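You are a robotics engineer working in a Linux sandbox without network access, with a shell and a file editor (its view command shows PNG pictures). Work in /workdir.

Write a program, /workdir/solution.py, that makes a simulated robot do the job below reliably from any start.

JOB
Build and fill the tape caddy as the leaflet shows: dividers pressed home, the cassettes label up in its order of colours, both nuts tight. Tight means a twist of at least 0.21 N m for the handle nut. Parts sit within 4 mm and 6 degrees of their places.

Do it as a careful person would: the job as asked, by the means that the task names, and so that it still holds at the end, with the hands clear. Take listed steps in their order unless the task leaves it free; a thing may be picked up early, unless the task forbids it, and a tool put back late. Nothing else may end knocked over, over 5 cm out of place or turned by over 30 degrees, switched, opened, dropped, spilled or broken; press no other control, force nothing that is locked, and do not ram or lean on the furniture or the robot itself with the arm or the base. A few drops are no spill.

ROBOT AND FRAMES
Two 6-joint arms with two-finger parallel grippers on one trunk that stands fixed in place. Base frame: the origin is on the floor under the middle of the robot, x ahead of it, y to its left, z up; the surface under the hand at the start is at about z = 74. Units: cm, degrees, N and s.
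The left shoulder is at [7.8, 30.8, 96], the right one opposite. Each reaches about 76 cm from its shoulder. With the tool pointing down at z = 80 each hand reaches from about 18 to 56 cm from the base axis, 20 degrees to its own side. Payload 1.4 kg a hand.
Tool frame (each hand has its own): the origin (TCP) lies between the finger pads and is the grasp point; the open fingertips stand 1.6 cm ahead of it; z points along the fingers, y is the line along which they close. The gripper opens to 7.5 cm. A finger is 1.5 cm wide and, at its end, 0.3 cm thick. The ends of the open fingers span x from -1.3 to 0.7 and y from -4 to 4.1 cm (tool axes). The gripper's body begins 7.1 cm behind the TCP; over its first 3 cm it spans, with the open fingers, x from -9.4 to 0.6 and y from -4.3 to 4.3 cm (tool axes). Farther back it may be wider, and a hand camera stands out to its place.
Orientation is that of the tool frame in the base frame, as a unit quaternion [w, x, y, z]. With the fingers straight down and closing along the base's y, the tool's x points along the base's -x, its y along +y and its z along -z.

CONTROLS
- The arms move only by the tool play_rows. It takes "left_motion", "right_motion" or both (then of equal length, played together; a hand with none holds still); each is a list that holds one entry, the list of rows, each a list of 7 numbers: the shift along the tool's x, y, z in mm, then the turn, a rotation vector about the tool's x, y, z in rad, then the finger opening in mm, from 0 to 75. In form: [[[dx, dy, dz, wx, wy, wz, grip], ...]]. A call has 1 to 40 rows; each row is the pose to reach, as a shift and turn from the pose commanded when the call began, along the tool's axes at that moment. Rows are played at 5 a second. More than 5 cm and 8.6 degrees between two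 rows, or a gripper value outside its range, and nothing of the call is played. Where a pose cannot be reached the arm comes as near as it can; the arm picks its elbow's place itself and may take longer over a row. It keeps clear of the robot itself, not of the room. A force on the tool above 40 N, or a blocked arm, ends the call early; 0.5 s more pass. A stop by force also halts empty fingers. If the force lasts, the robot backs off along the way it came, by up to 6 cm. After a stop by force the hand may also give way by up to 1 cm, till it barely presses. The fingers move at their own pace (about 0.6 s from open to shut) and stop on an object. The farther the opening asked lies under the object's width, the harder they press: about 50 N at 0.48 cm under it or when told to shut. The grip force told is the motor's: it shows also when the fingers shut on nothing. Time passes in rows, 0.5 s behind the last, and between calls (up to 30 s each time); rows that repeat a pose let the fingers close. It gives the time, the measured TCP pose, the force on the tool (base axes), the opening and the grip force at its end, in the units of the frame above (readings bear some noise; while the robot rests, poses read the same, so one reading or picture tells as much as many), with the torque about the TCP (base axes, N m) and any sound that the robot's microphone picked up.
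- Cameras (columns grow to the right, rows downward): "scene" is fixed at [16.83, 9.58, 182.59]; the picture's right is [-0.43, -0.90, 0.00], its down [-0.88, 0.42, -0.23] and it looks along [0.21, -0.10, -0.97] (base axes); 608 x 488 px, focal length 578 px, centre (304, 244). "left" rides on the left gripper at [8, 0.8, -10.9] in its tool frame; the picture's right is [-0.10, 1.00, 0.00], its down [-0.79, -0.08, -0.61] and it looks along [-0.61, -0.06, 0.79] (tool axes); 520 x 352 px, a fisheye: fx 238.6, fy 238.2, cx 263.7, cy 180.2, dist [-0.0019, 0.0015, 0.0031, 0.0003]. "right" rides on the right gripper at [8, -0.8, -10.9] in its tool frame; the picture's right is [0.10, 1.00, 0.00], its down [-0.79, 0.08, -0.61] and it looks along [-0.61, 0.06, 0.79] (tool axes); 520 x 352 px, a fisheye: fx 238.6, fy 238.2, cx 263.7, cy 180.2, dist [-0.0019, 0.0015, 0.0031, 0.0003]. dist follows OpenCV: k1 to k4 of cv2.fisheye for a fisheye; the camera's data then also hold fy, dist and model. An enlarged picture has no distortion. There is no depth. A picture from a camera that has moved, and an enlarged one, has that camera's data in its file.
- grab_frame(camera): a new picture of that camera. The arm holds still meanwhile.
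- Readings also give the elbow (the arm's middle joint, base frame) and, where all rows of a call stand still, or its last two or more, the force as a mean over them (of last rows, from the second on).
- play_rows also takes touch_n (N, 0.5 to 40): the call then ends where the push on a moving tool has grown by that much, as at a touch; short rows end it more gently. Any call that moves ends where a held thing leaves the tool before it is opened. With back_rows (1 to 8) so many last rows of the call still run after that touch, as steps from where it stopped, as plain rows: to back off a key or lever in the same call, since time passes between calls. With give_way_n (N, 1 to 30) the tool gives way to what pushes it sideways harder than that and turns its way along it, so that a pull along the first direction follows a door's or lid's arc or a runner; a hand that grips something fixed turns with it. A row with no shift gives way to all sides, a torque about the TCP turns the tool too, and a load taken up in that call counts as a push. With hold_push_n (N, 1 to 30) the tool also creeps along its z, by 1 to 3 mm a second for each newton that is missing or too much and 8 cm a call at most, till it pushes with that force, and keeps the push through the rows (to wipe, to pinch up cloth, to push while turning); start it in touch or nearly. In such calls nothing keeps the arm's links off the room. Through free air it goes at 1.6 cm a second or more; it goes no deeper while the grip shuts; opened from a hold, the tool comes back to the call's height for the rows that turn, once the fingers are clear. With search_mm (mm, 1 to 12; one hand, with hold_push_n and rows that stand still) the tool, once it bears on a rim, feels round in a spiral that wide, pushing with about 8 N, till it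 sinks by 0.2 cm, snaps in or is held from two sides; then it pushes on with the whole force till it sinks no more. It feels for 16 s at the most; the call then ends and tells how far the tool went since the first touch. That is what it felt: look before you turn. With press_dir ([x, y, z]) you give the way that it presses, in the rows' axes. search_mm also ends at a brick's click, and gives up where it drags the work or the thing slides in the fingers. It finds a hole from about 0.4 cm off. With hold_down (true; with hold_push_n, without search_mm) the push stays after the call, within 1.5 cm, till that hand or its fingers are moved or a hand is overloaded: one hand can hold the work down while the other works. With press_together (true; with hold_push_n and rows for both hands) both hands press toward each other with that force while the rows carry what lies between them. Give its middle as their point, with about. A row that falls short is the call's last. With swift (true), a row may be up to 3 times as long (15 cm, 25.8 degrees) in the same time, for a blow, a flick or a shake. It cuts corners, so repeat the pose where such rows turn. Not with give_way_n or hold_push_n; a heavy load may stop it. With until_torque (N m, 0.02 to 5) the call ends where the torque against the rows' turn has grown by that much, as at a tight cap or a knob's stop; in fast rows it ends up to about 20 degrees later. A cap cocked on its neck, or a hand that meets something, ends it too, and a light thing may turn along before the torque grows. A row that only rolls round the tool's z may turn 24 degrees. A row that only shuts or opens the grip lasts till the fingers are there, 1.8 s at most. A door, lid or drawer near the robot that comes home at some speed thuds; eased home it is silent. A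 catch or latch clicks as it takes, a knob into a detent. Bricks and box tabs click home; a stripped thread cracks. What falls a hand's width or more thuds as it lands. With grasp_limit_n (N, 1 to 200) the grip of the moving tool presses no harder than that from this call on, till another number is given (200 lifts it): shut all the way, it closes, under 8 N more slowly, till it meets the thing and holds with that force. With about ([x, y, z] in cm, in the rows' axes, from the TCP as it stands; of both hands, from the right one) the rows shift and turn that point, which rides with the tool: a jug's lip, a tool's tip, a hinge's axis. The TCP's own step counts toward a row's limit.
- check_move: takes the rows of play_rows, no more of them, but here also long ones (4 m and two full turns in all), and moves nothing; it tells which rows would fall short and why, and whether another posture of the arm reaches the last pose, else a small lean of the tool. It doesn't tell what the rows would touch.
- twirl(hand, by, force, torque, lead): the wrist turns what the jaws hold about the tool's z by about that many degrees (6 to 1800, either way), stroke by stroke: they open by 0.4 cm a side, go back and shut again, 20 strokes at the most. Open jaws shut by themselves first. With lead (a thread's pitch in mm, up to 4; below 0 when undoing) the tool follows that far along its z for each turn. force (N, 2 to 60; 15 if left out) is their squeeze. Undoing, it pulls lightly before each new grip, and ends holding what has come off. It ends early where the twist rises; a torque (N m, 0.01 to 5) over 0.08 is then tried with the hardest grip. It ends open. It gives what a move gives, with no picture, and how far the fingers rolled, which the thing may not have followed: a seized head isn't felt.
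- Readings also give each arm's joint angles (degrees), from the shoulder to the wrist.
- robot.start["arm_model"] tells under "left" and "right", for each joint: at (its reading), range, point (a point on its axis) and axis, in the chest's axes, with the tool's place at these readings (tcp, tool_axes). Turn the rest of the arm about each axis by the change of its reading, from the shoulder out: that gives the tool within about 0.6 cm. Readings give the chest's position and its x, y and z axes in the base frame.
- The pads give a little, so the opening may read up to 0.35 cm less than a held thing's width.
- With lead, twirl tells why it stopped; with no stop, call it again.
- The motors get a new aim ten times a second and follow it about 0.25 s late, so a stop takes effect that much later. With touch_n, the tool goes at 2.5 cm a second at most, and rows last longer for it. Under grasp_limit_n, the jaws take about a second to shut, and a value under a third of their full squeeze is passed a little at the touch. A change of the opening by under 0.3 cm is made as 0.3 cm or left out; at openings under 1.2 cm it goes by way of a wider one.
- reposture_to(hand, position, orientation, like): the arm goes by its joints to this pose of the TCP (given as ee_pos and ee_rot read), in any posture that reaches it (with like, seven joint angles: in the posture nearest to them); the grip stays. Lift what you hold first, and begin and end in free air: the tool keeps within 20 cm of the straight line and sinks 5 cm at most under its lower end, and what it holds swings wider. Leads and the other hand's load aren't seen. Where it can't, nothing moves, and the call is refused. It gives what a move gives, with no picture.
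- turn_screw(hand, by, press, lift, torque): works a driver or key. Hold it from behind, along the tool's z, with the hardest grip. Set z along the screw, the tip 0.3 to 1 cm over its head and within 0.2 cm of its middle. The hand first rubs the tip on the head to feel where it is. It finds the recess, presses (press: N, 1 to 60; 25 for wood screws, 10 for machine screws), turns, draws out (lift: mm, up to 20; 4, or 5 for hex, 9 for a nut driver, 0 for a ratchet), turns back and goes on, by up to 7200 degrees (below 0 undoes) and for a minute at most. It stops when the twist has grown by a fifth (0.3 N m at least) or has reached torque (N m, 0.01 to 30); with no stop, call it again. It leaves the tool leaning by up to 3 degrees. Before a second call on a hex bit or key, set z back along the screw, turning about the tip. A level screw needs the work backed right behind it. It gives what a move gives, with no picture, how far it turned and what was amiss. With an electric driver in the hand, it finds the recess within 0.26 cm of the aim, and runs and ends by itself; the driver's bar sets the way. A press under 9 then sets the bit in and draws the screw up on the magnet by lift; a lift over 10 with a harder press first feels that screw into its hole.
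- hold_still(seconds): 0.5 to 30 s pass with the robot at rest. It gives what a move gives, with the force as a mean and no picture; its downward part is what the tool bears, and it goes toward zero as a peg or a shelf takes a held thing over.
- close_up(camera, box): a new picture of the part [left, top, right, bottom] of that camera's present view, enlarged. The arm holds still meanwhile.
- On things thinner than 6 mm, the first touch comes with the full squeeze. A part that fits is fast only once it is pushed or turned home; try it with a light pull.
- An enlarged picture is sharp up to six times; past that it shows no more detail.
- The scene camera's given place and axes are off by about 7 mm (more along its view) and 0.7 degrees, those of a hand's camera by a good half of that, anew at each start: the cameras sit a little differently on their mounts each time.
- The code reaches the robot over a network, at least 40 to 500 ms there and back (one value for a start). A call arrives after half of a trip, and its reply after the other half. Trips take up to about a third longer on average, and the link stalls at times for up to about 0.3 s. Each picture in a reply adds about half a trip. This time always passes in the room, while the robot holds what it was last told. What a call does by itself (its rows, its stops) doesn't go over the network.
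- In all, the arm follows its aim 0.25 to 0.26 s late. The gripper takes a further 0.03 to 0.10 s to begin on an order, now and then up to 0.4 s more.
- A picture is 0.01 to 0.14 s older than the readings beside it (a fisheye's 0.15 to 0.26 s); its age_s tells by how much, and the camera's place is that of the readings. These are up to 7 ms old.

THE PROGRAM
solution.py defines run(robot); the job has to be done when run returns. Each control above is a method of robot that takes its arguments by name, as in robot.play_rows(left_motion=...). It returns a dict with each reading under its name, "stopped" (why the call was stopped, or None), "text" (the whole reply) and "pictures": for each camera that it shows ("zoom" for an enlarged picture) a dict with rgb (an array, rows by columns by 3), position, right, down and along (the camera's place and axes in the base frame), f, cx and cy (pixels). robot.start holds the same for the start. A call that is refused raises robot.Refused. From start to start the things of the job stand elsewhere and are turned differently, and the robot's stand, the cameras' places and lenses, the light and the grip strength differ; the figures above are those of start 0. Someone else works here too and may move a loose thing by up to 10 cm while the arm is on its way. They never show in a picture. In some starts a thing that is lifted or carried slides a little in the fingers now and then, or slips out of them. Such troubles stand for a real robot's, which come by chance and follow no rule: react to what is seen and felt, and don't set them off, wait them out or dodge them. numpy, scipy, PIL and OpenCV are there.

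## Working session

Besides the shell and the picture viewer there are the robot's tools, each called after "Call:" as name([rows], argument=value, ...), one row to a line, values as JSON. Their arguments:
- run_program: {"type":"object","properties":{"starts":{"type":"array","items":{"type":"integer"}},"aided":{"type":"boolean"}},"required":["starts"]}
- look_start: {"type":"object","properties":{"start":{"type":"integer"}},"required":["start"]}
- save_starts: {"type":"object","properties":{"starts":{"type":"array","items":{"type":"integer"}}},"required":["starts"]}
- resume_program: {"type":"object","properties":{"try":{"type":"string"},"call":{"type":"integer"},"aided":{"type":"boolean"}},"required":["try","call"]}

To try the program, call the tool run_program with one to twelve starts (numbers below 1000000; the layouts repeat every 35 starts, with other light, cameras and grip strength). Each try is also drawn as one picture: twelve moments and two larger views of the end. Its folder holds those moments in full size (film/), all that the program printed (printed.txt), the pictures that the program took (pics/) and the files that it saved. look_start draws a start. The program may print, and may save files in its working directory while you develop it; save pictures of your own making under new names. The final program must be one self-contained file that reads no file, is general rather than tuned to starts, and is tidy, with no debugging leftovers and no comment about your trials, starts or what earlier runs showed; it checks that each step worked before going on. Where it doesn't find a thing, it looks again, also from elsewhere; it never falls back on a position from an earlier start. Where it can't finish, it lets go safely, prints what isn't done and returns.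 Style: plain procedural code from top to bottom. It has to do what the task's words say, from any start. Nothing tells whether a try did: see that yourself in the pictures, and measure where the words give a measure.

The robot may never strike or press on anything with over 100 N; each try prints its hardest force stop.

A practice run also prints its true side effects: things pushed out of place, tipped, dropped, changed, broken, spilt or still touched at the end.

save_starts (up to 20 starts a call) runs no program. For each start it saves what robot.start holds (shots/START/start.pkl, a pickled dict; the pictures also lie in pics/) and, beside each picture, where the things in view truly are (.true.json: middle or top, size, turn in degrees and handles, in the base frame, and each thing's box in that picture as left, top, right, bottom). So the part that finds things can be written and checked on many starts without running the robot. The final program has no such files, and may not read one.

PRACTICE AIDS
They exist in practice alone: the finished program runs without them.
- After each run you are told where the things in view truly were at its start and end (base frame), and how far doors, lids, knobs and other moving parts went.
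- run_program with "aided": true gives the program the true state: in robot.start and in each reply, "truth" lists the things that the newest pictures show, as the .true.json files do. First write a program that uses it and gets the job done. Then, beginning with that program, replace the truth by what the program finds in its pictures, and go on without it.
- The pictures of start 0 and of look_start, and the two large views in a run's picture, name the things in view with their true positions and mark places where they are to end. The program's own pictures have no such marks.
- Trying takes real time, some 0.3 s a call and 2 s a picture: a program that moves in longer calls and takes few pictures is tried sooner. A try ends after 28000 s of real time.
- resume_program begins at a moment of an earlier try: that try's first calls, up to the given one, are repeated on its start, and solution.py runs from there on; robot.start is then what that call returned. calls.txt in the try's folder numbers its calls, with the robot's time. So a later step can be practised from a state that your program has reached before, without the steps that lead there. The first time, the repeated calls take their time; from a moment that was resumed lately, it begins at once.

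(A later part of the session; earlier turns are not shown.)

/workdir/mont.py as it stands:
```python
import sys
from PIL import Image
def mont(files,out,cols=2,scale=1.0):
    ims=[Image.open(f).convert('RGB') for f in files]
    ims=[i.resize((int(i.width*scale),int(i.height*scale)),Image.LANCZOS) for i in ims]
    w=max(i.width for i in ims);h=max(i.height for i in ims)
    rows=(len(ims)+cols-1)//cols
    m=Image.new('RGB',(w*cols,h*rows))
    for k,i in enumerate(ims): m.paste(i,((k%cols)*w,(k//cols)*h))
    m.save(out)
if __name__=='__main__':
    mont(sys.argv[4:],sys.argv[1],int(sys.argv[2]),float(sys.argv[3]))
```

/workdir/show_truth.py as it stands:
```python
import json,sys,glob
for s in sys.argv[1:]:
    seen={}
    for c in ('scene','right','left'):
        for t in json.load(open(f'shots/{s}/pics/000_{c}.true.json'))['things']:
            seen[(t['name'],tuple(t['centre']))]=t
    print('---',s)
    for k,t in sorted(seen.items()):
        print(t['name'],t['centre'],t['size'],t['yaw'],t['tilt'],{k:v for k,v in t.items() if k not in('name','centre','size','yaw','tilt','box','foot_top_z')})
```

```bash
cd /workdir
cat > src/kin.py <<'EOF'
import time
import numpy as np
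import cv2
from scipy.spatial.transform import Rotation

ARM = {}


def rot(v):
    return cv2.Rodrigues(np.asarray(v, float).reshape(3, 1))[0]


def rotvec(R):
    return Rotation.from_matrix(R).as_rotvec()


def pose(R, p):
    T = np.eye(4)
    T[:3, :3], T[:3, 3] = R, p
    return T


def inv(T):
    return pose(T[:3, :3].T, -T[:3, :3].T @ T[:3, 3])


def read_pose(r, hand):
    w, x, y, z = r[hand + "_ee_rot"]
    return pose(Rotation.from_quat([x, y, z, w]).as_matrix(), r[hand + "_ee_pos"])


def tool_axes(yaw, tilt):
    down = np.diag([-1.0, 1.0, -1.0])
    return rot([0, 0, np.radians(yaw)]) @ rot([0, -np.radians(tilt), 0]) @ down


def rows_to(cmd, goal, grip, step=3.0, turn=6.0):
    d = inv(cmd) @ goal
    w = rotvec(d[:3, :3])
    n = int(max(1, np.ceil(np.linalg.norm(d[:3, 3]) / step), np.ceil(np.degrees(np.linalg.norm(w)) / turn)))
    return [[float(x) for x in (*(d[:3, 3] * 10 * k / n), *(w * k / n), grip)] for k in range(1, n + 1)]


def load_arms(start):
    """Link lengths and joint ranges, from the robot's own arm model."""
    chest = np.array(start["chest position"], float)
    for hand in ("left", "right"):
        m = start["arm_model"][hand]
        used = [0, 1, 3, 4, 5, 6]
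        q = np.radians(np.array(m["at"])[used])
        P = np.array(m["point"], float)[used] + chest
        A = np.array(m["axis"], float)[used]
        A /= np.linalg.norm(A, axis=1)[:, None]
        u, _, vt = np.linalg.svd(np.array(m["tool_axes"], float).T)
        tool = pose(u @ vt, np.array(m["tcp"]) + chest)
        wrist = P[4] + A[4] * np.dot(P[5] - P[4], A[4])
        fore = P[3] - P[2]
        ARM[hand] = dict(
            q=q, P=P, A=A, tool=tool, side=A[0][2], foot=P[0], range=np.radians(np.array(m["range"])[used]),
            out=np.linalg.norm((P[1] - P[0])[:2]), height=P[1][2], upper=np.linalg.norm(P[2] - P[1]),
            fore=np.linalg.norm(fore), bend=q[1] + q[2] - np.arctan2(np.linalg.norm(fore[:2]), fore[2]),
            drop=np.linalg.norm(wrist - P[3]), wrist=(inv(tool) @ np.append(wrist, 1))[:3])


def forward(hand, q):
    """Tool pose, joint points and joint axes at the joint angles q."""
    a = ARM[hand]
    T, points, axes = np.eye(4), [], []
    for p, axis, turn in zip(a["P"], a["A"], q - a["q"]):
        points.append(T[:3, :3] @ p + T[:3, 3])
        axes.append(T[:3, :3] @ axis)
        R = rot(axis * turn)
        T = T @ pose(R, p - R @ p)
    return T @ a["tool"], np.array(points), np.array(axes)


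def inverse(hand, T):
    """Joint angles for tool poses T (any leading shape) and the room, in degrees, left to the nearest limit."""
    a = ARM[hand]
    R = T[..., :3, :3]
    W = T[..., :3, 3] + R @ a["wrist"] - a["foot"] * [1, 1, 0]
    az = np.arctan2(W[..., 1], W[..., 0])
    c, s = np.cos(az), np.sin(az)
    z, x = R[..., 2], R[..., 0]
    zr, zn = z[..., 0] * c + z[..., 1] * s, -z[..., 0] * s + z[..., 1] * c
    pitch = np.arctan2(zr, z[..., 2]) % (2 * np.pi)
    r = np.hypot(W[..., 0], W[..., 1]) - a["drop"] * np.sin(pitch) - a["out"]
    h = W[..., 2] - a["drop"] * np.cos(pitch) - a["height"]
    d = np.hypot(r, h)
    elbow = np.arccos(np.clip((d * d - a["upper"] ** 2 - a["fore"] ** 2) / (2 * a["upper"] * a["fore"]), -1, 1))
    q2 = np.arctan2(r, h) - np.arctan2(a["fore"] * np.sin(elbow), a["upper"] + a["fore"] * np.cos(elbow))
    q3 = elbow + a["bend"]
    ahead = np.stack([-np.cos(pitch) * c, -np.cos(pitch) * s, np.sin(pitch)], -1)
    roll = np.arctan2(-np.sum(x * np.cross(ahead, z), -1), -np.sum(x * ahead, -1))
    q = np.stack([az * a["side"], q2, q3, pitch - q2 - q3,
                  np.pi / 2 - a["side"] * np.arcsin(np.clip(zn, -1, 1)), -a["side"] * roll], -1)
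    room = np.degrees(np.minimum(q - a["range"][:, 0], a["range"][:, 1] - q).min(-1))
    return q, np.minimum(room, (a["upper"] + a["fore"] - d) * 6)
EOF
python3 - <<'EOF'
import sys,pickle; sys.path.insert(0,'/workdir/src')
from kin import *
load_arms(pickle.load(open('/workdir/shots/0/start.pkl','rb')))
np.set_printoptions(precision=2,suppress=True)
for h in ARM:
    print({k:v for k,v in ARM[h].items() if k not in('P','A','tool','range','q')})
    for q in ([10,40,80,30,70,20],[-30,60,50,60,120,-70]):
        T=forward(h,np.radians(q))[0]
        print(q,np.degrees(inverse(h,T)[0]),inverse(h,T)[1])
print(forward('right',np.radians([23.6,30,62,87.8,89.7,23.6]))[0])
EOF
```

```text
{'side': np.float64(-1.0), 'foot': array([ 6.  , 29.99, 91.91]), 'out': np.float64(1.9954197553397126), 'height': np.float64(96.0), 'upper': np.float64(26.404054612880948), 'fore': np.float64(25.233061645388972), 'bend': np.float64(0.2400116711902025), 'drop': np.float64(7.401003132496681), 'wrist': array([ -4.4 ,  -0.  , -16.63])}
[10, 40, 80, 30, 70, 20] [10.01 40.   80.01 29.99 70.01 20.  ] 50.338366153375034
[-30, 60, 50, 60, 120, -70] [-29.99  59.99  50.03  59.99 120.   -70.  ] 15.385679908122071
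{'side': np.float64(1.0), 'foot': array([  6.  , -30.01,  91.91]), 'out': np.float64(1.9984994370777296), 'height': np.float64(96.0), 'upper': np.float64(26.403958036627767), 'fore': np.float64(25.22364565244287), 'bend': np.float64(0.24022363387973167), 'drop': np.float64(7.409490007617457), 'wrist': array([ -4.4 ,   0.  , -16.63])}
[10, 40, 80, 30, 70, 20] [10.01 40.   80.   30.   70.   20.  ] 50.295762992097494
[-30, 60, 50, 60, 120, -70] [-30.    59.98  50.04  59.98 120.   -70.  ] 15.386686375044377
[[ -1.    -0.     0.    38.2 ]
 [ -0.     1.     0.01 -13.92]
 [ -0.     0.01  -1.    99.97]
 [  0.     0.     0.     1.  ]]
```

```bash
cd /workdir && cat > src/devmove.py <<'EOF'

import pickle
CMD={}
LOG=[]
def joints(r,h): return np.radians(np.array(r[h+'_joint angles'])[[0,1,3,4,5,6]])
def dev_init(robot):
    load_arms(robot.start)
    for h in ARM: CMD[h]=read_pose(robot.start,h)
def jmove(robot,h,goal,grip=75,**kw):
    q0=inverse(h,CMD[h])[0]; q1,room=inverse(h,goal)
    assert room>0,(room,np.degrees(q1))
    n=1
    while True:
        Ts=[CMD[h]]+[forward(h,q0+(q1-q0)*k/n)[0] for k in range(1,n)]+[goal]
        ds=[inv(a)@b for a,b in zip(Ts,Ts[1:])]
        if max(np.linalg.norm(d[:3,3]) for d in ds)<4 and max(np.linalg.norm(rotvec(d[:3,:3])) for d in ds)<0.13: break
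        n+=1
    Ts=Ts[1:]+[goal]
    for i in range(0,len(Ts),40):
        rows=[]
        for T in Ts[i:i+40]:
            d=inv(CMD[h])@T
            rows.append([float(x) for x in (*(d[:3,3]*10),*rotvec(d[:3,:3]),grip)])
        r=robot.play_rows(**{h+'_motion':[rows]},**kw)
        CMD[h]=Ts[i:i+40][-1]
    e=inv(goal)@read_pose(r,h)
    print(h,'t %.1f'%r['clock'],'err',np.round(read_pose(r,h)[:3,3]-goal[:3,3],2),np.round(np.degrees(rotvec(e[:3,:3])),1),r[h+'_force'],r['stopped'],[k for k in r if 'reach' in k or 'short' in k])
    return r
def snap(robot,cam,box,r,tag=''):
    if box is None: p=robot.grab_frame(camera=cam)['pictures'][cam]
    else: p=robot.close_up(camera=cam,box=[int(b) for b in box])['pictures']['zoom']
    LOG.append(dict(tag=tag,cam=cam,pic=p,r={k:v for k,v in r.items() if k not in('truth','pictures','text')}))
    return p
def dump():
    pickle.dump(LOG,open('log.pkl','wb'))
def proj_pin(p,X):
    d=np.asarray(X,float)-p['position']
    z=d@p['along']
    return np.stack([p['cx']+p['f']*(d@p['right'])/z,p['cy']+p['f']*(d@p['down'])/z],-1)
EOF
cat src/kin.py src/devmove.py > solution.py; cat >> solution.py <<'EOF'
def run(robot):
    dev_init(robot)
    sc=robot.start['pictures']['scene']
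    jmove(robot,'left',pose(tool_axes(30,30),[30,45,105]))
    h='right'
    jmove(robot,h,pose(tool_axes(30,30),[38,-15,105]))
    for roll in (90,-90,0):
      for grip in (75,0):
        T=pose(tool_axes(35,90)@rot([0,0,np.radians(roll)]),[42,-2,112])
        r=jmove(robot,h,T,grip)
        r=robot.hold_still(seconds=1)
        c=proj_pin(sc,(T@[-2,0,-12,1])[:3])
        snap(robot,'scene',[c[0]-150,c[1]-120,c[0]+150,c[1]+120],r)
        c=proj_pin(sc,(T@[-3,0,-3,1])[:3])
        snap(robot,'scene',[c[0]-70,c[1]-56,c[0]+70,c[1]+56],r)
    dump()
EOF
```

```text
(no output)
```

Call:
run_program(starts=[5], aided=true)

```text
start 5: the program ran to its end; ended at 42 s after 26 calls; force stops 0; side effects: none; picture: runs/005_start5/film.png
truly, at the start (base frame, cm): caddy base middle [54.4, -0.7, 81.7], turned -89.0 degrees; caddy upright middle [37.8, -25.8, 79.2], turned 113.0 degrees; caddy upright middle [50.3, -39.9, 79.2], turned -125.0 degrees; caddy handle middle [43.3, 0.3, 74.8], turned -88.0 degrees; head cleaner bottle middle [65.6, 5.9, 77.7], turned 110.0 degrees; green cassette middle [50.1, 26.3, 78.0], turned -91.0 degrees; red cassette middle [50.2, 36.2, 78.0], turned -91.0 degrees; blue cassette middle [50.0, 19.7, 78.0], turned -91.0 degrees; yellow cassette middle [50.1, 29.6, 78.0], turned -91.0 degrees; purple cassette middle [50.2, 39.5, 78.0], turned -91.0 degrees; orange cassette middle [50.0, 23.0, 78.0], turned -91.0 degrees; black cassette middle [50.1, 32.9, 78.0], turned -91.0 degrees; tape divider middle [36.8, -11.6, 74.7], turned 22.0 degrees; tape divider middle [40.5, -42.5, 74.7], turned -117.0 degrees; tape divider middle [67.3, -22.8, 74.7], turned 84.0 degrees; tape divider middle [66.4, -31.6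, 74.7], turned -121.0 degrees
truly, at the end (base frame, cm): caddy base middle [54.4, -0.7, 81.7], turned -89.0 degrees; caddy upright middle [37.8, -25.8, 79.2], turned 113.0 degrees; caddy upright middle [50.3, -39.9, 79.2], turned -125.0 degrees; caddy handle middle [43.3, 0.3, 74.8], turned -88.0 degrees; head cleaner bottle middle [65.6, 5.9, 77.7], turned 110.0 degrees; green cassette middle [50.1, 26.3, 78.0], turned -91.0 degrees; red cassette middle [50.2, 36.2, 78.0], turned -91.0 degrees; blue cassette middle [50.0, 19.7, 78.0], turned -91.0 degrees; yellow cassette middle [50.1, 29.6, 78.0], turned -91.0 degrees; purple cassette middle [50.2, 39.5, 78.0], turned -91.0 degrees; orange cassette middle [50.0, 23.0, 78.0], turned -91.0 degrees; black cassette middle [50.1, 32.9, 78.0], turned -91.0 degrees; tape divider middle [36.8, -11.6, 74.7], turned 22.0 degrees; tape divider middle [40.5, -42.5, 74.7], turned -117.0 degrees; tape divider middle [67.3, -22.8, 74.7], turned 84.0 degrees; tape divider middle [66.4, -31.6, 74.7], turned -121.0 degrees
left t 2.9 err [-0.17 -0.11 -0.13] [-0.   0.4 -0.2] [0.8, 0.7, 1.4] None []
right t 5.2 err [-0.12 -0.01 -0.08] [0.4 0.6 0.2] [1.7, 0.2, -0.1] None []
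right t 9.2 err [ 0.04 -0.02 -0.3 ] [ 0.3  0.  -0.3] [1.5, 0.6, 0.6] None []
right t 13.7 err [ 0.    0.06 -0.16] [ 0.3 -0.  -0.1] [0.4, -0.3, -1.0] None []
right t 22.7 err [-0.01  0.15 -0.06] [-0.1 -0.1  0.3] [0.4, 0.0, -0.3] None []
right t 27.2 err [ 0.    0.14 -0.1 ] [-0.1 -0.1  0.1] [0.3, 0.0, 0.5] None []
right t 33.9 err [ 0.   -0.01 -0.05] [ 0.2 -0.1 -0.5] [-0.1, 0.3, -1.0] None []
right t 38.5 err [-0.01 -0.05 -0.06] [ 0.  -0.1 -0.3] [0.1, 0.3, -0.2] None []
```

```bash
cd /workdir; d=$(ls -d runs/* | tail -1); echo $d; cat > gridov.py <<'EOF'
import sys,pickle; sys.path.insert(0,'/workdir/src')
from kin import *
exec(open('/workdir/src/devmove.py').read())
L=pickle.load(open(sys.argv[1]+'/log.pkl','rb'))
out=[]
for i,e in enumerate(L):
    p=e['pic']; T=read_pose(e['r'],'right'); im=np.ascontiguousarray(p['rgb'][...,::-1])
    s=1.5; im=cv2.resize(im,None,fx=s,fy=s)
    for a in range(-12,13,2):
        for b in range(-24,3,2):
            X=(T@([a,0,b,1] if i<8 else [0,a,b,1]))[:3]
            u=proj_pin(p,X)*s
            cv2.circle(im,(int(u[0]),int(u[1])),3 if a==0 or b%10==0 else 1,(0,0,255) if (a,b)!=(0,0) else (0,255,255),-1)
    cv2.imwrite(f'v/g{i}.png',im)
EOF
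python3 gridov.py $d; python3 mont.py v/a.png 2 1 v/g0.png v/g1.png v/g4.png v/g7.png;python3 mont.py v/b.png 2 1 v/g8.png v/g9.png v/g10.png v/g11.png
```

```text
runs/005_start5
```

View /workdir/v/a.png

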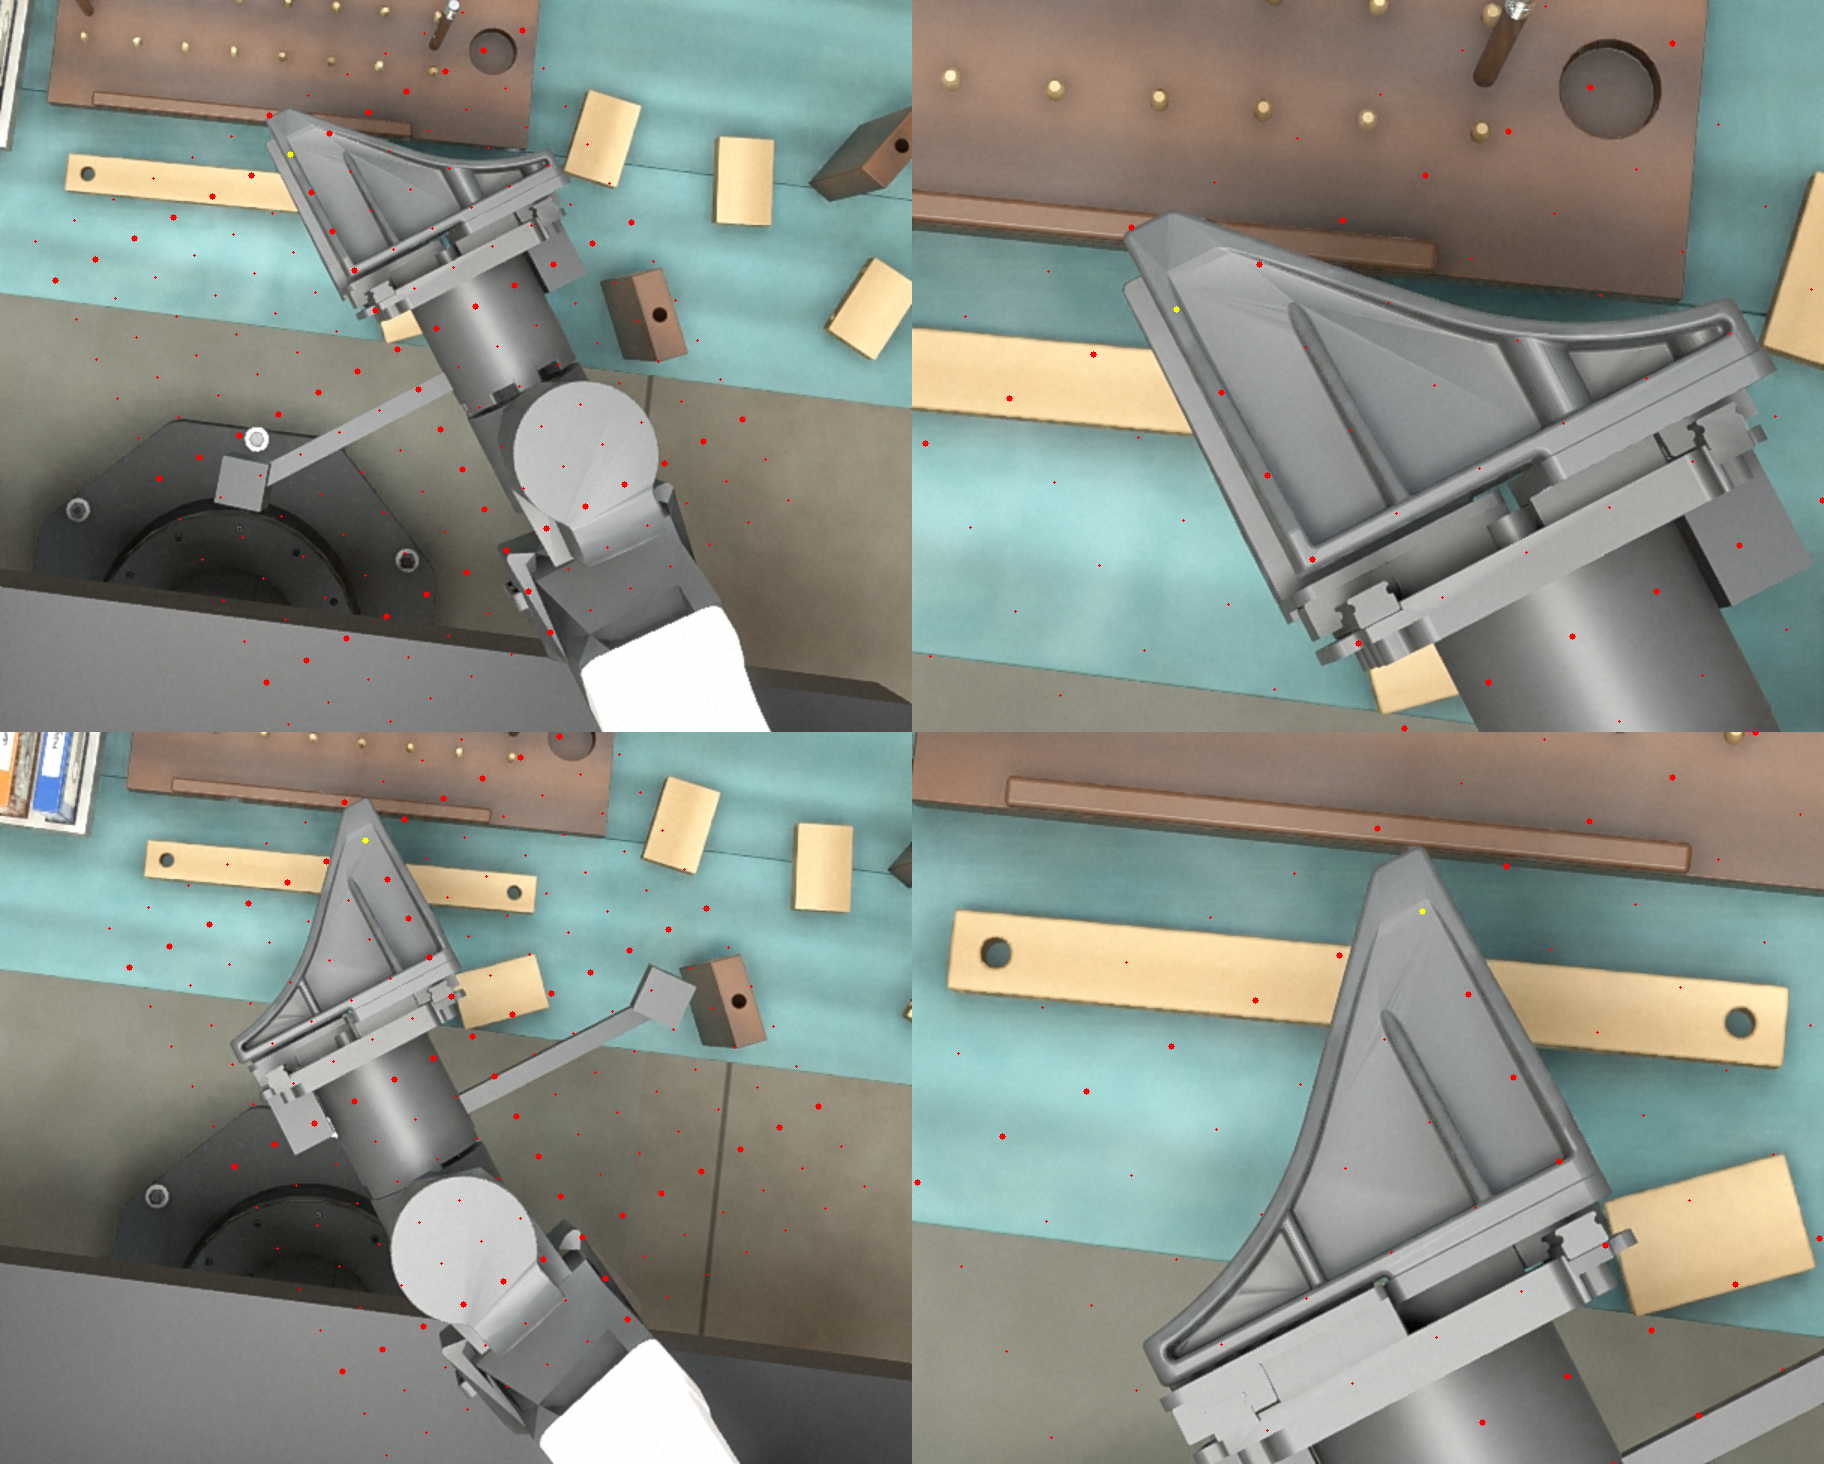

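View /workdir/v/b.png

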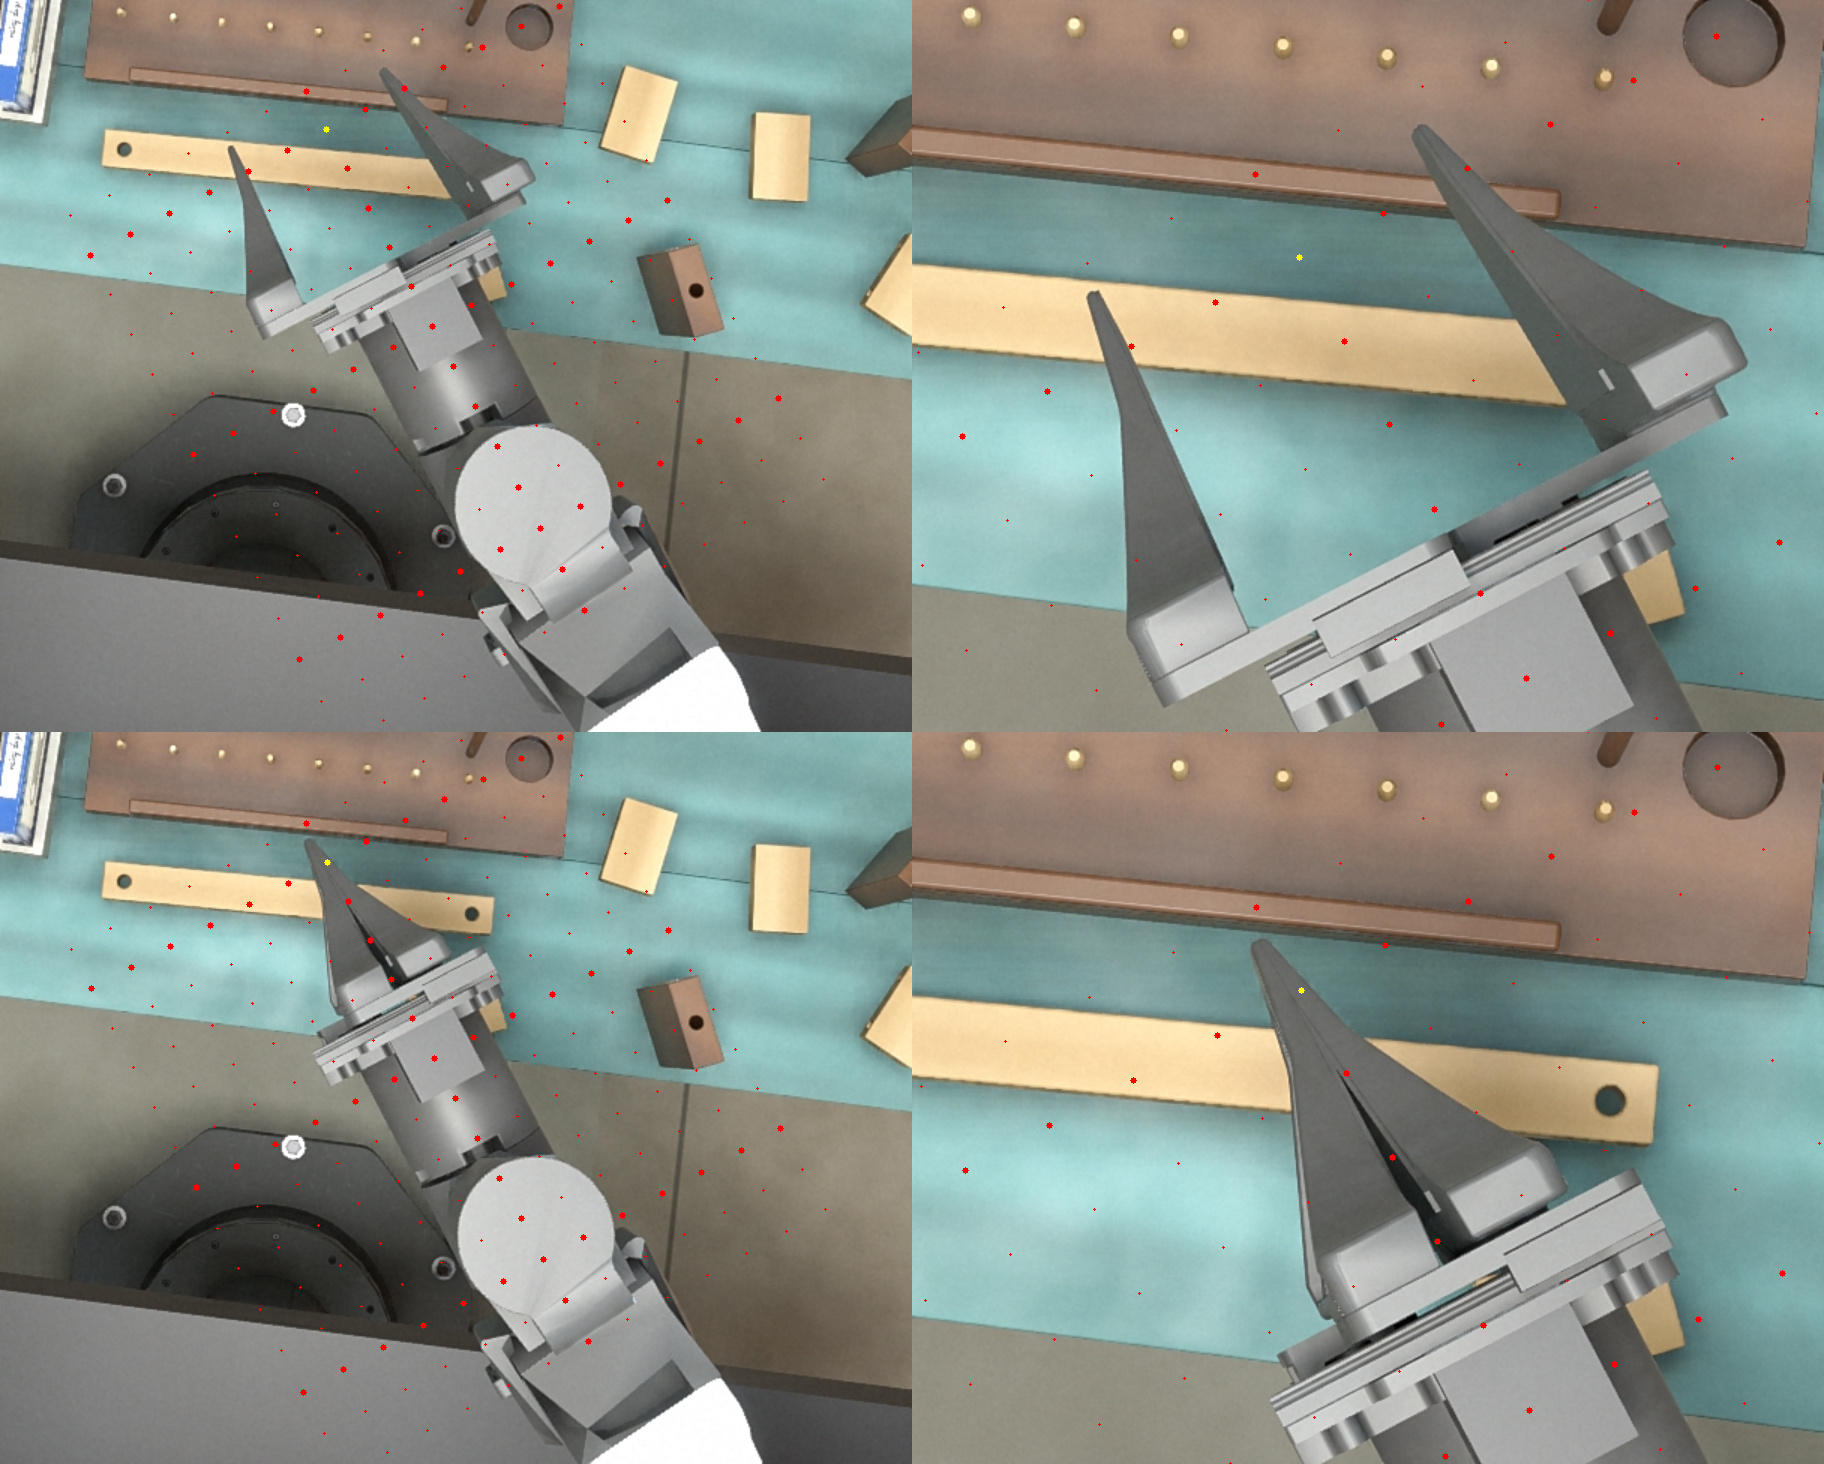

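Call:
save_starts(starts=[8,9,10,11,12,13,14,15,16,17,18,19])

```text
shots/8: start.pkl, pics/000_scene.true.json, pics/000_right.true.json, pics/000_left.true.json
shots/9: start.pkl, pics/000_scene.true.json, pics/000_right.true.json, pics/000_left.true.json
shots/10: start.pkl, pics/000_scene.true.json, pics/000_right.true.json, pics/000_left.true.json
shots/11: start.pkl, pics/000_scene.true.json, pics/000_right.true.json, pics/000_left.true.json
shots/12: start.pkl, pics/000_scene.true.json, pics/000_right.true.json, pics/000_left.true.json
shots/13: start.pkl, pics/000_scene.true.json, pics/000_right.true.json, pics/000_left.true.json
shots/14: start.pkl, pics/000_scene.true.json, pics/000_right.true.json, pics/000_left.true.json
shots/15: start.pkl, pics/000_scene.true.json, pics/000_right.true.json, pics/000_left.true.json
shots/16: start.pkl, pics/000_scene.true.json, pics/000_right.true.json, pics/000_left.true.json
shots/17: start.pkl, pics/000_scene.true.json, pics/000_right.true.json, pics/000_left.true.json
shots/18: start.pkl, pics/000_scene.true.json, pics/000_right.true.json, pics/000_left.true.json
shots/19: start.pkl, pics/000_scene.true.json, pics/000_right.true.json, pics/000_left.true.json
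```

```bash
cd /workdir && cat > topview.py <<'EOF'
import sys,pickle,json; sys.path.insert(0,'/workdir/src')
from kin import *
exec(open('/workdir/src/devmove.py').read())
ims=[]
for s in sys.argv[2:]:
    d=pickle.load(open(f'shots/{s}/start.pkl','rb')); p=d['pictures']['scene']
    k=3.6
    xs=np.arange(92,15,-1/k); ys=np.arange(62,-66,-1/k)
    X=np.stack(np.broadcast_arrays(xs[:,None],ys[None,:],74.7),-1)
    u=proj_pin(p,X).astype(np.float32)
    im=cv2.remap(p['rgb'][...,::-1].copy(),u[...,0],u[...,1],cv2.INTER_LINEAR)
    P=lambda x,y:(int((62-y)*k),int((92-x)*k))
    for y in (30,-30):
        for r in (49,66): cv2.circle(im,P(6,y),int(r*k),(255,255,255),1)
    for x in range(20,90,10): cv2.putText(im,str(x),P(x,61),0,0.35,(0,0,255))
    cv2.putText(im,s,(220,14),0,0.6,(0,0,255),2)
    ims.append(im)
while len(ims)%4: ims.append(ims[0]*0)
cv2.imwrite(sys.argv[1],np.vstack([np.hstack(ims[i:i+4]) for i in range(0,len(ims),4)]))
EOF
python3 topview.py v/a.png $(seq 0 19); python3 - <<'EOF'
import json,numpy as np
for s in range(20):
    seen={}
    for c in ('scene','right','left'):
        for t in json.load(open(f'/workdir/shots/{s}/pics/000_{c}.true.json'))['things']:
            seen[(t['name'],tuple(t['centre']))]=t
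    T=list(seen.values())
    r=lambda t:min(np.hypot(t['centre'][0]-6,abs(t['centre'][1])-30),99)
    b=[t for t in T if t['name']=='caddy base'][0]
    cs=sorted([t for t in T if 'cass' in t['name']],key=lambda t:t['centre'][1])
    print(s,b['centre'],b['yaw'],'far',[(t['name'][-7:],round(r(t))) for t in T if r(t)>62],''.join(t['name'][:1] if t['name'][:3]!='bla' else 'k' for t in cs),cs[3]['centre'],cs[3]['yaw'],set((t['name'][-6:],t['tilt']) for t in T if t['tilt']!=0), set(t['name'] for t in T)-{'caddy base','caddy upright','caddy handle','head cleaner bottle','tape divider'}-set(t['name'] for t in cs))
EOF
```

```text
0 [45.0, -1.0, 81.7] -90.0 far [] bogykrp [36.1, 31.8, 78.0] -83.0 {('ivider', 90)} set()
1 [57.0, -5.8, 81.7] -87.0 far [] bogykrp [43.6, 27.1, 78.0] -86.0 {('ivider', 90)} set()
2 [63.5, 17.1, 81.7] -87.0 far [('divider', 68)] bogykrp [42.2, 38.1, 78.0] -93.0 {('ivider', 90)} set()
3 [50.0, -1.0, 81.7] -90.0 far [] bogykrp [41.8, 31.2, 78.0] -113.0 {('ivider', 90)} set()
4 [54.7, -0.2, 81.7] -59.0 far [] bogykrp [39.2, 31.9, 78.0] -85.0 {('ivider', 90)} set()
5 [54.4, -0.7, 81.7] -89.0 far [(' bottle', 64)] bogykrp [50.1, 29.6, 78.0] -91.0 {('ivider', 90)} set()
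6 [48.4, -1.7, 81.7] -89.0 far [] bogykrp [38.2, 35.0, 78.0] -86.0 {('ivider', 90)} set()
7 [48.7, 2.5, 81.7] -92.0 far [] bogykrp [40.3, 38.6, 78.0] -77.0 {('ivider', 90)} set()
8 [55.6, -6.0, 81.7] 78.0 far [] bogykrp [41.2, 30.4, 78.0] -82.0 {('ivider', 90)} set()
9 [46.5, -0.1, 81.7] -91.0 far [] bogykrp [41.9, 31.6, 78.0] -105.0 {('ivider', 90)} set()
10 [54.7, 4.9, 81.7] -75.0 far [] bogykrp [34.8, 31.6, 78.0] -93.0 {('ivider', 90)} set()
11 [50.8, 11.8, 81.7] -89.0 far [(' handle', 62)] bogykrp [44.8, 45.3, 78.0] -85.0 {('ivider', 90)} set()
12 [52.2, 7.9, 81.7] -88.0 far [] bogykrp [40.3, 39.8, 78.0] -87.0 {('ivider', 90)} set()
13 [50.0, -1.0, 81.7] -90.0 far [] bogykrp [38.8, 34.0, 78.0] -97.0 {('ivider', 90)} set()
14 [46.9, -1.3, 81.7] 94.0 far [] bogykrp [28.5, 27.3, 78.0] -84.0 {('ivider', 90)} set()
15 [48.7, -0.4, 81.7] -86.0 far [] bogykrp [41.0, 32.2, 78.0] -107.0 {('ivider', 90)} set()
16 [50.0, -1.0, 81.7] -90.0 far [('upright', 64), (' bottle', 64)] bogykrp [44.4, 29.4, 78.0] -90.0 {('ivider', 90)} set()
17 [50.0, -1.0, 81.7] -90.0 far [(' bottle', 65)] bogykrp [39.5, 35.2, 78.0] -82.0 {('ivider', 90)} set()
18 [50.0, 9.0, 81.7] -90.0 far [] bogykrp [43.0, 43.8, 78.0] -75.0 {('ivider', 90)} set()
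19 [49.4, -1.5, 81.7] -92.0 far [(' bottle', 65)] bogykrp [42.5, 30.4, 78.0] -88.0 {('ivider', 90)} set()
```

View /workdir/v/a.png

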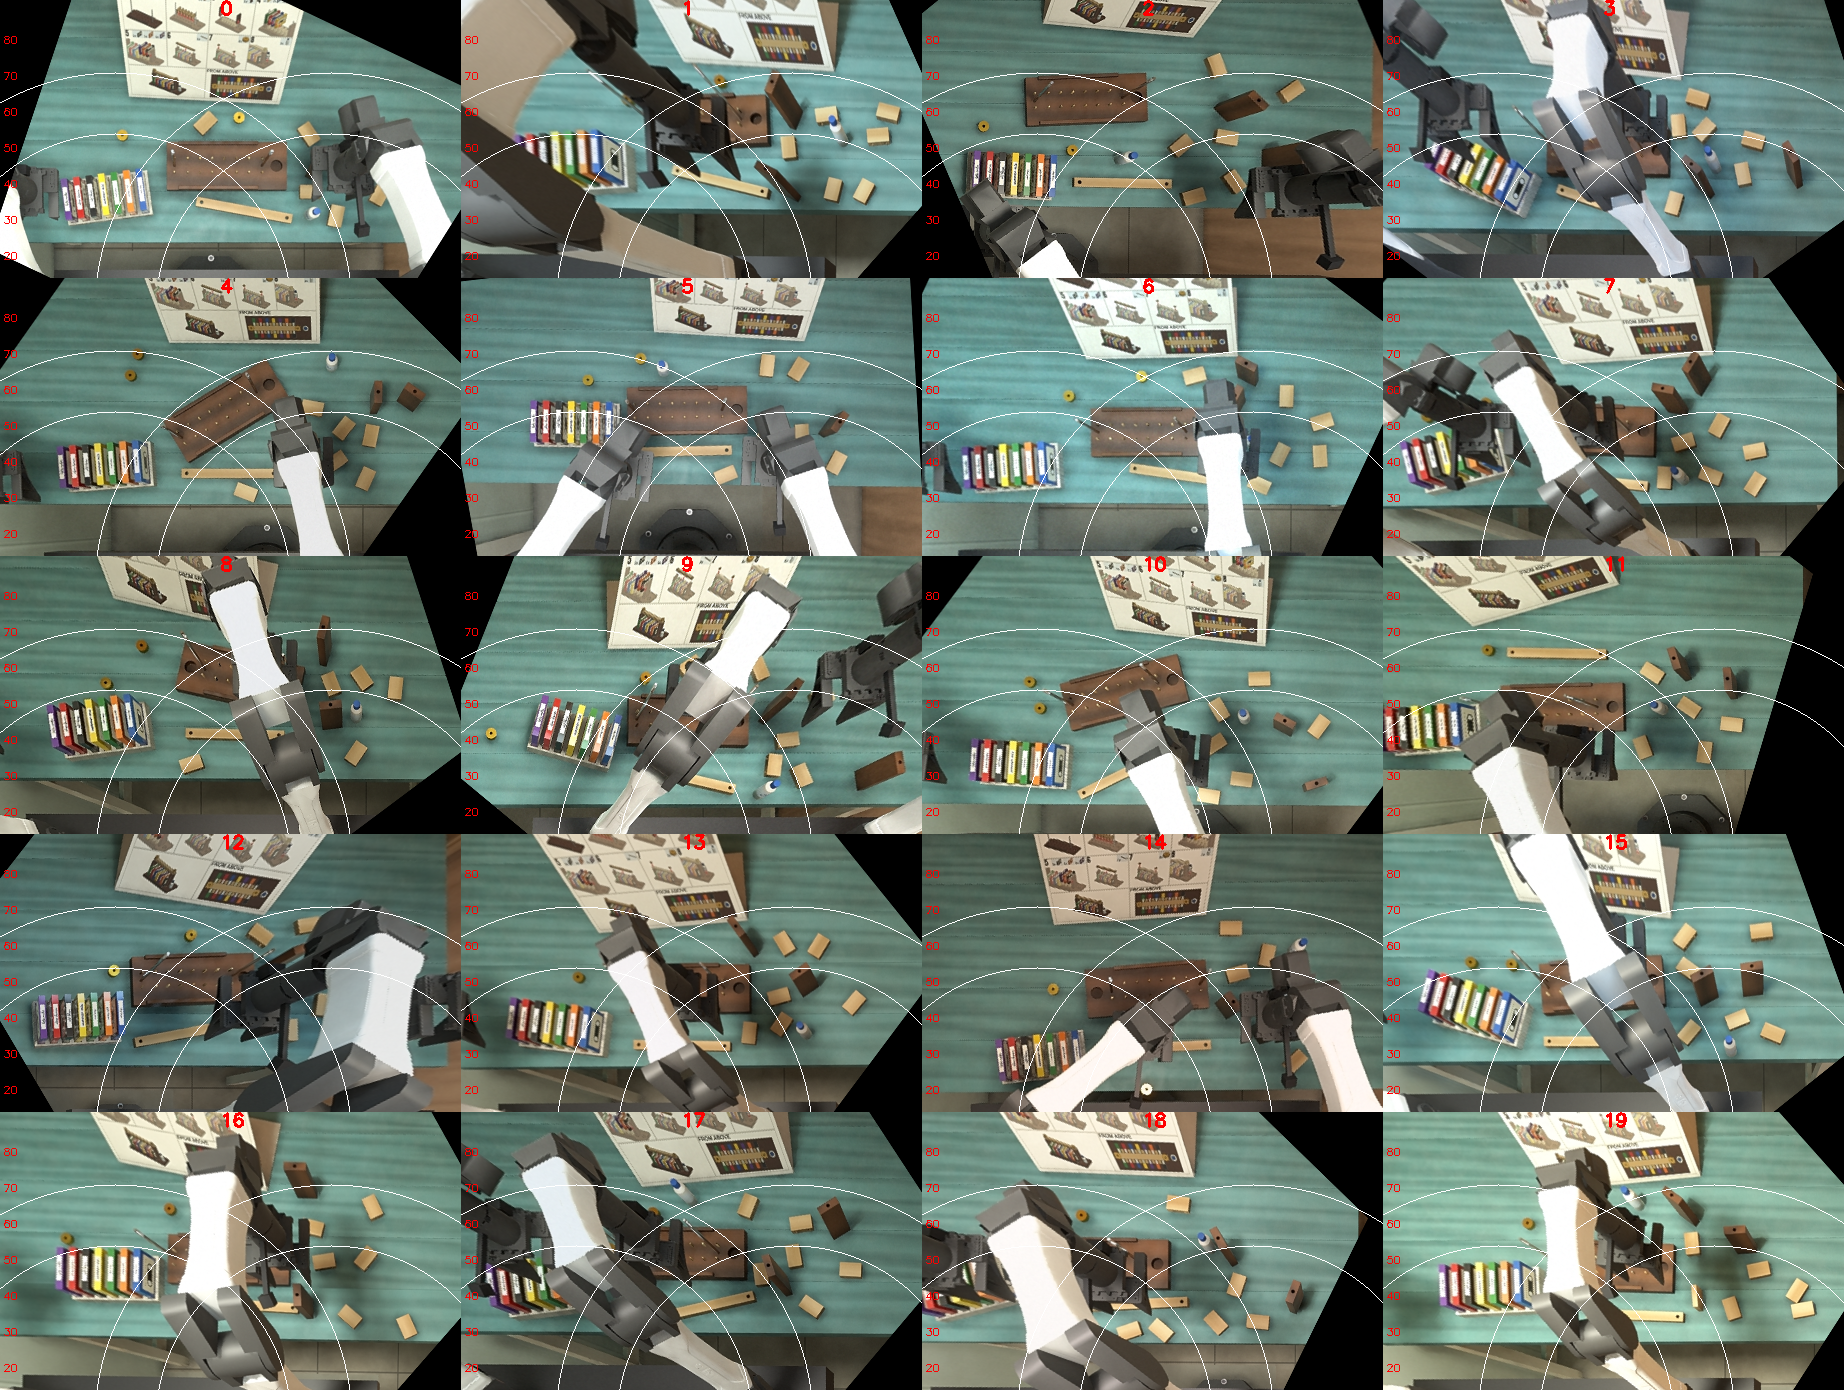

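```bash
cd /workdir
python3 - <<'EOF'
import sys,pickle; sys.path.insert(0,'/workdir/src')
from kin import *
exec(open('/workdir/src/devmove.py').read())
L=pickle.load(open('runs/005_start5/log.pkl','rb'))
ims=[]
k=30
for i,ax in ((6,0),(2,0),(10,1)):
    e=L[i]; p=e['pic']; T=read_pose(e['r'],'right')
    a=np.arange(-12,12,1/k) if ax==0 else np.arange(-7,7,1/k); b=np.arange(-27,3,1/k)
    A,B=np.meshgrid(a,b)
    X=np.stack([A,0*A,B] if ax==0 else [0*A-3,A,B],-1)@T[:3,:3].T+T[:3,3]
    u=proj_pin(p,X).astype(np.float32)
    im=cv2.remap(p['rgb'][...,::-1].copy(),u[...,0],u[...,1],cv2.INTER_CUBIC)
    for x in range(int(a[0]),12):
        for z in range(-27,3):
            cv2.circle(im,(int((x-a[0])*k),int((z+27)*k)),2 if x%5==0 or z%5==0 else 1,(0,0,255) if x and z else (0,255,255),-1)
    ims.append(im)
cv2.imwrite('v/a.png',np.hstack(ims))
EOF
```

```text
(no output)
```

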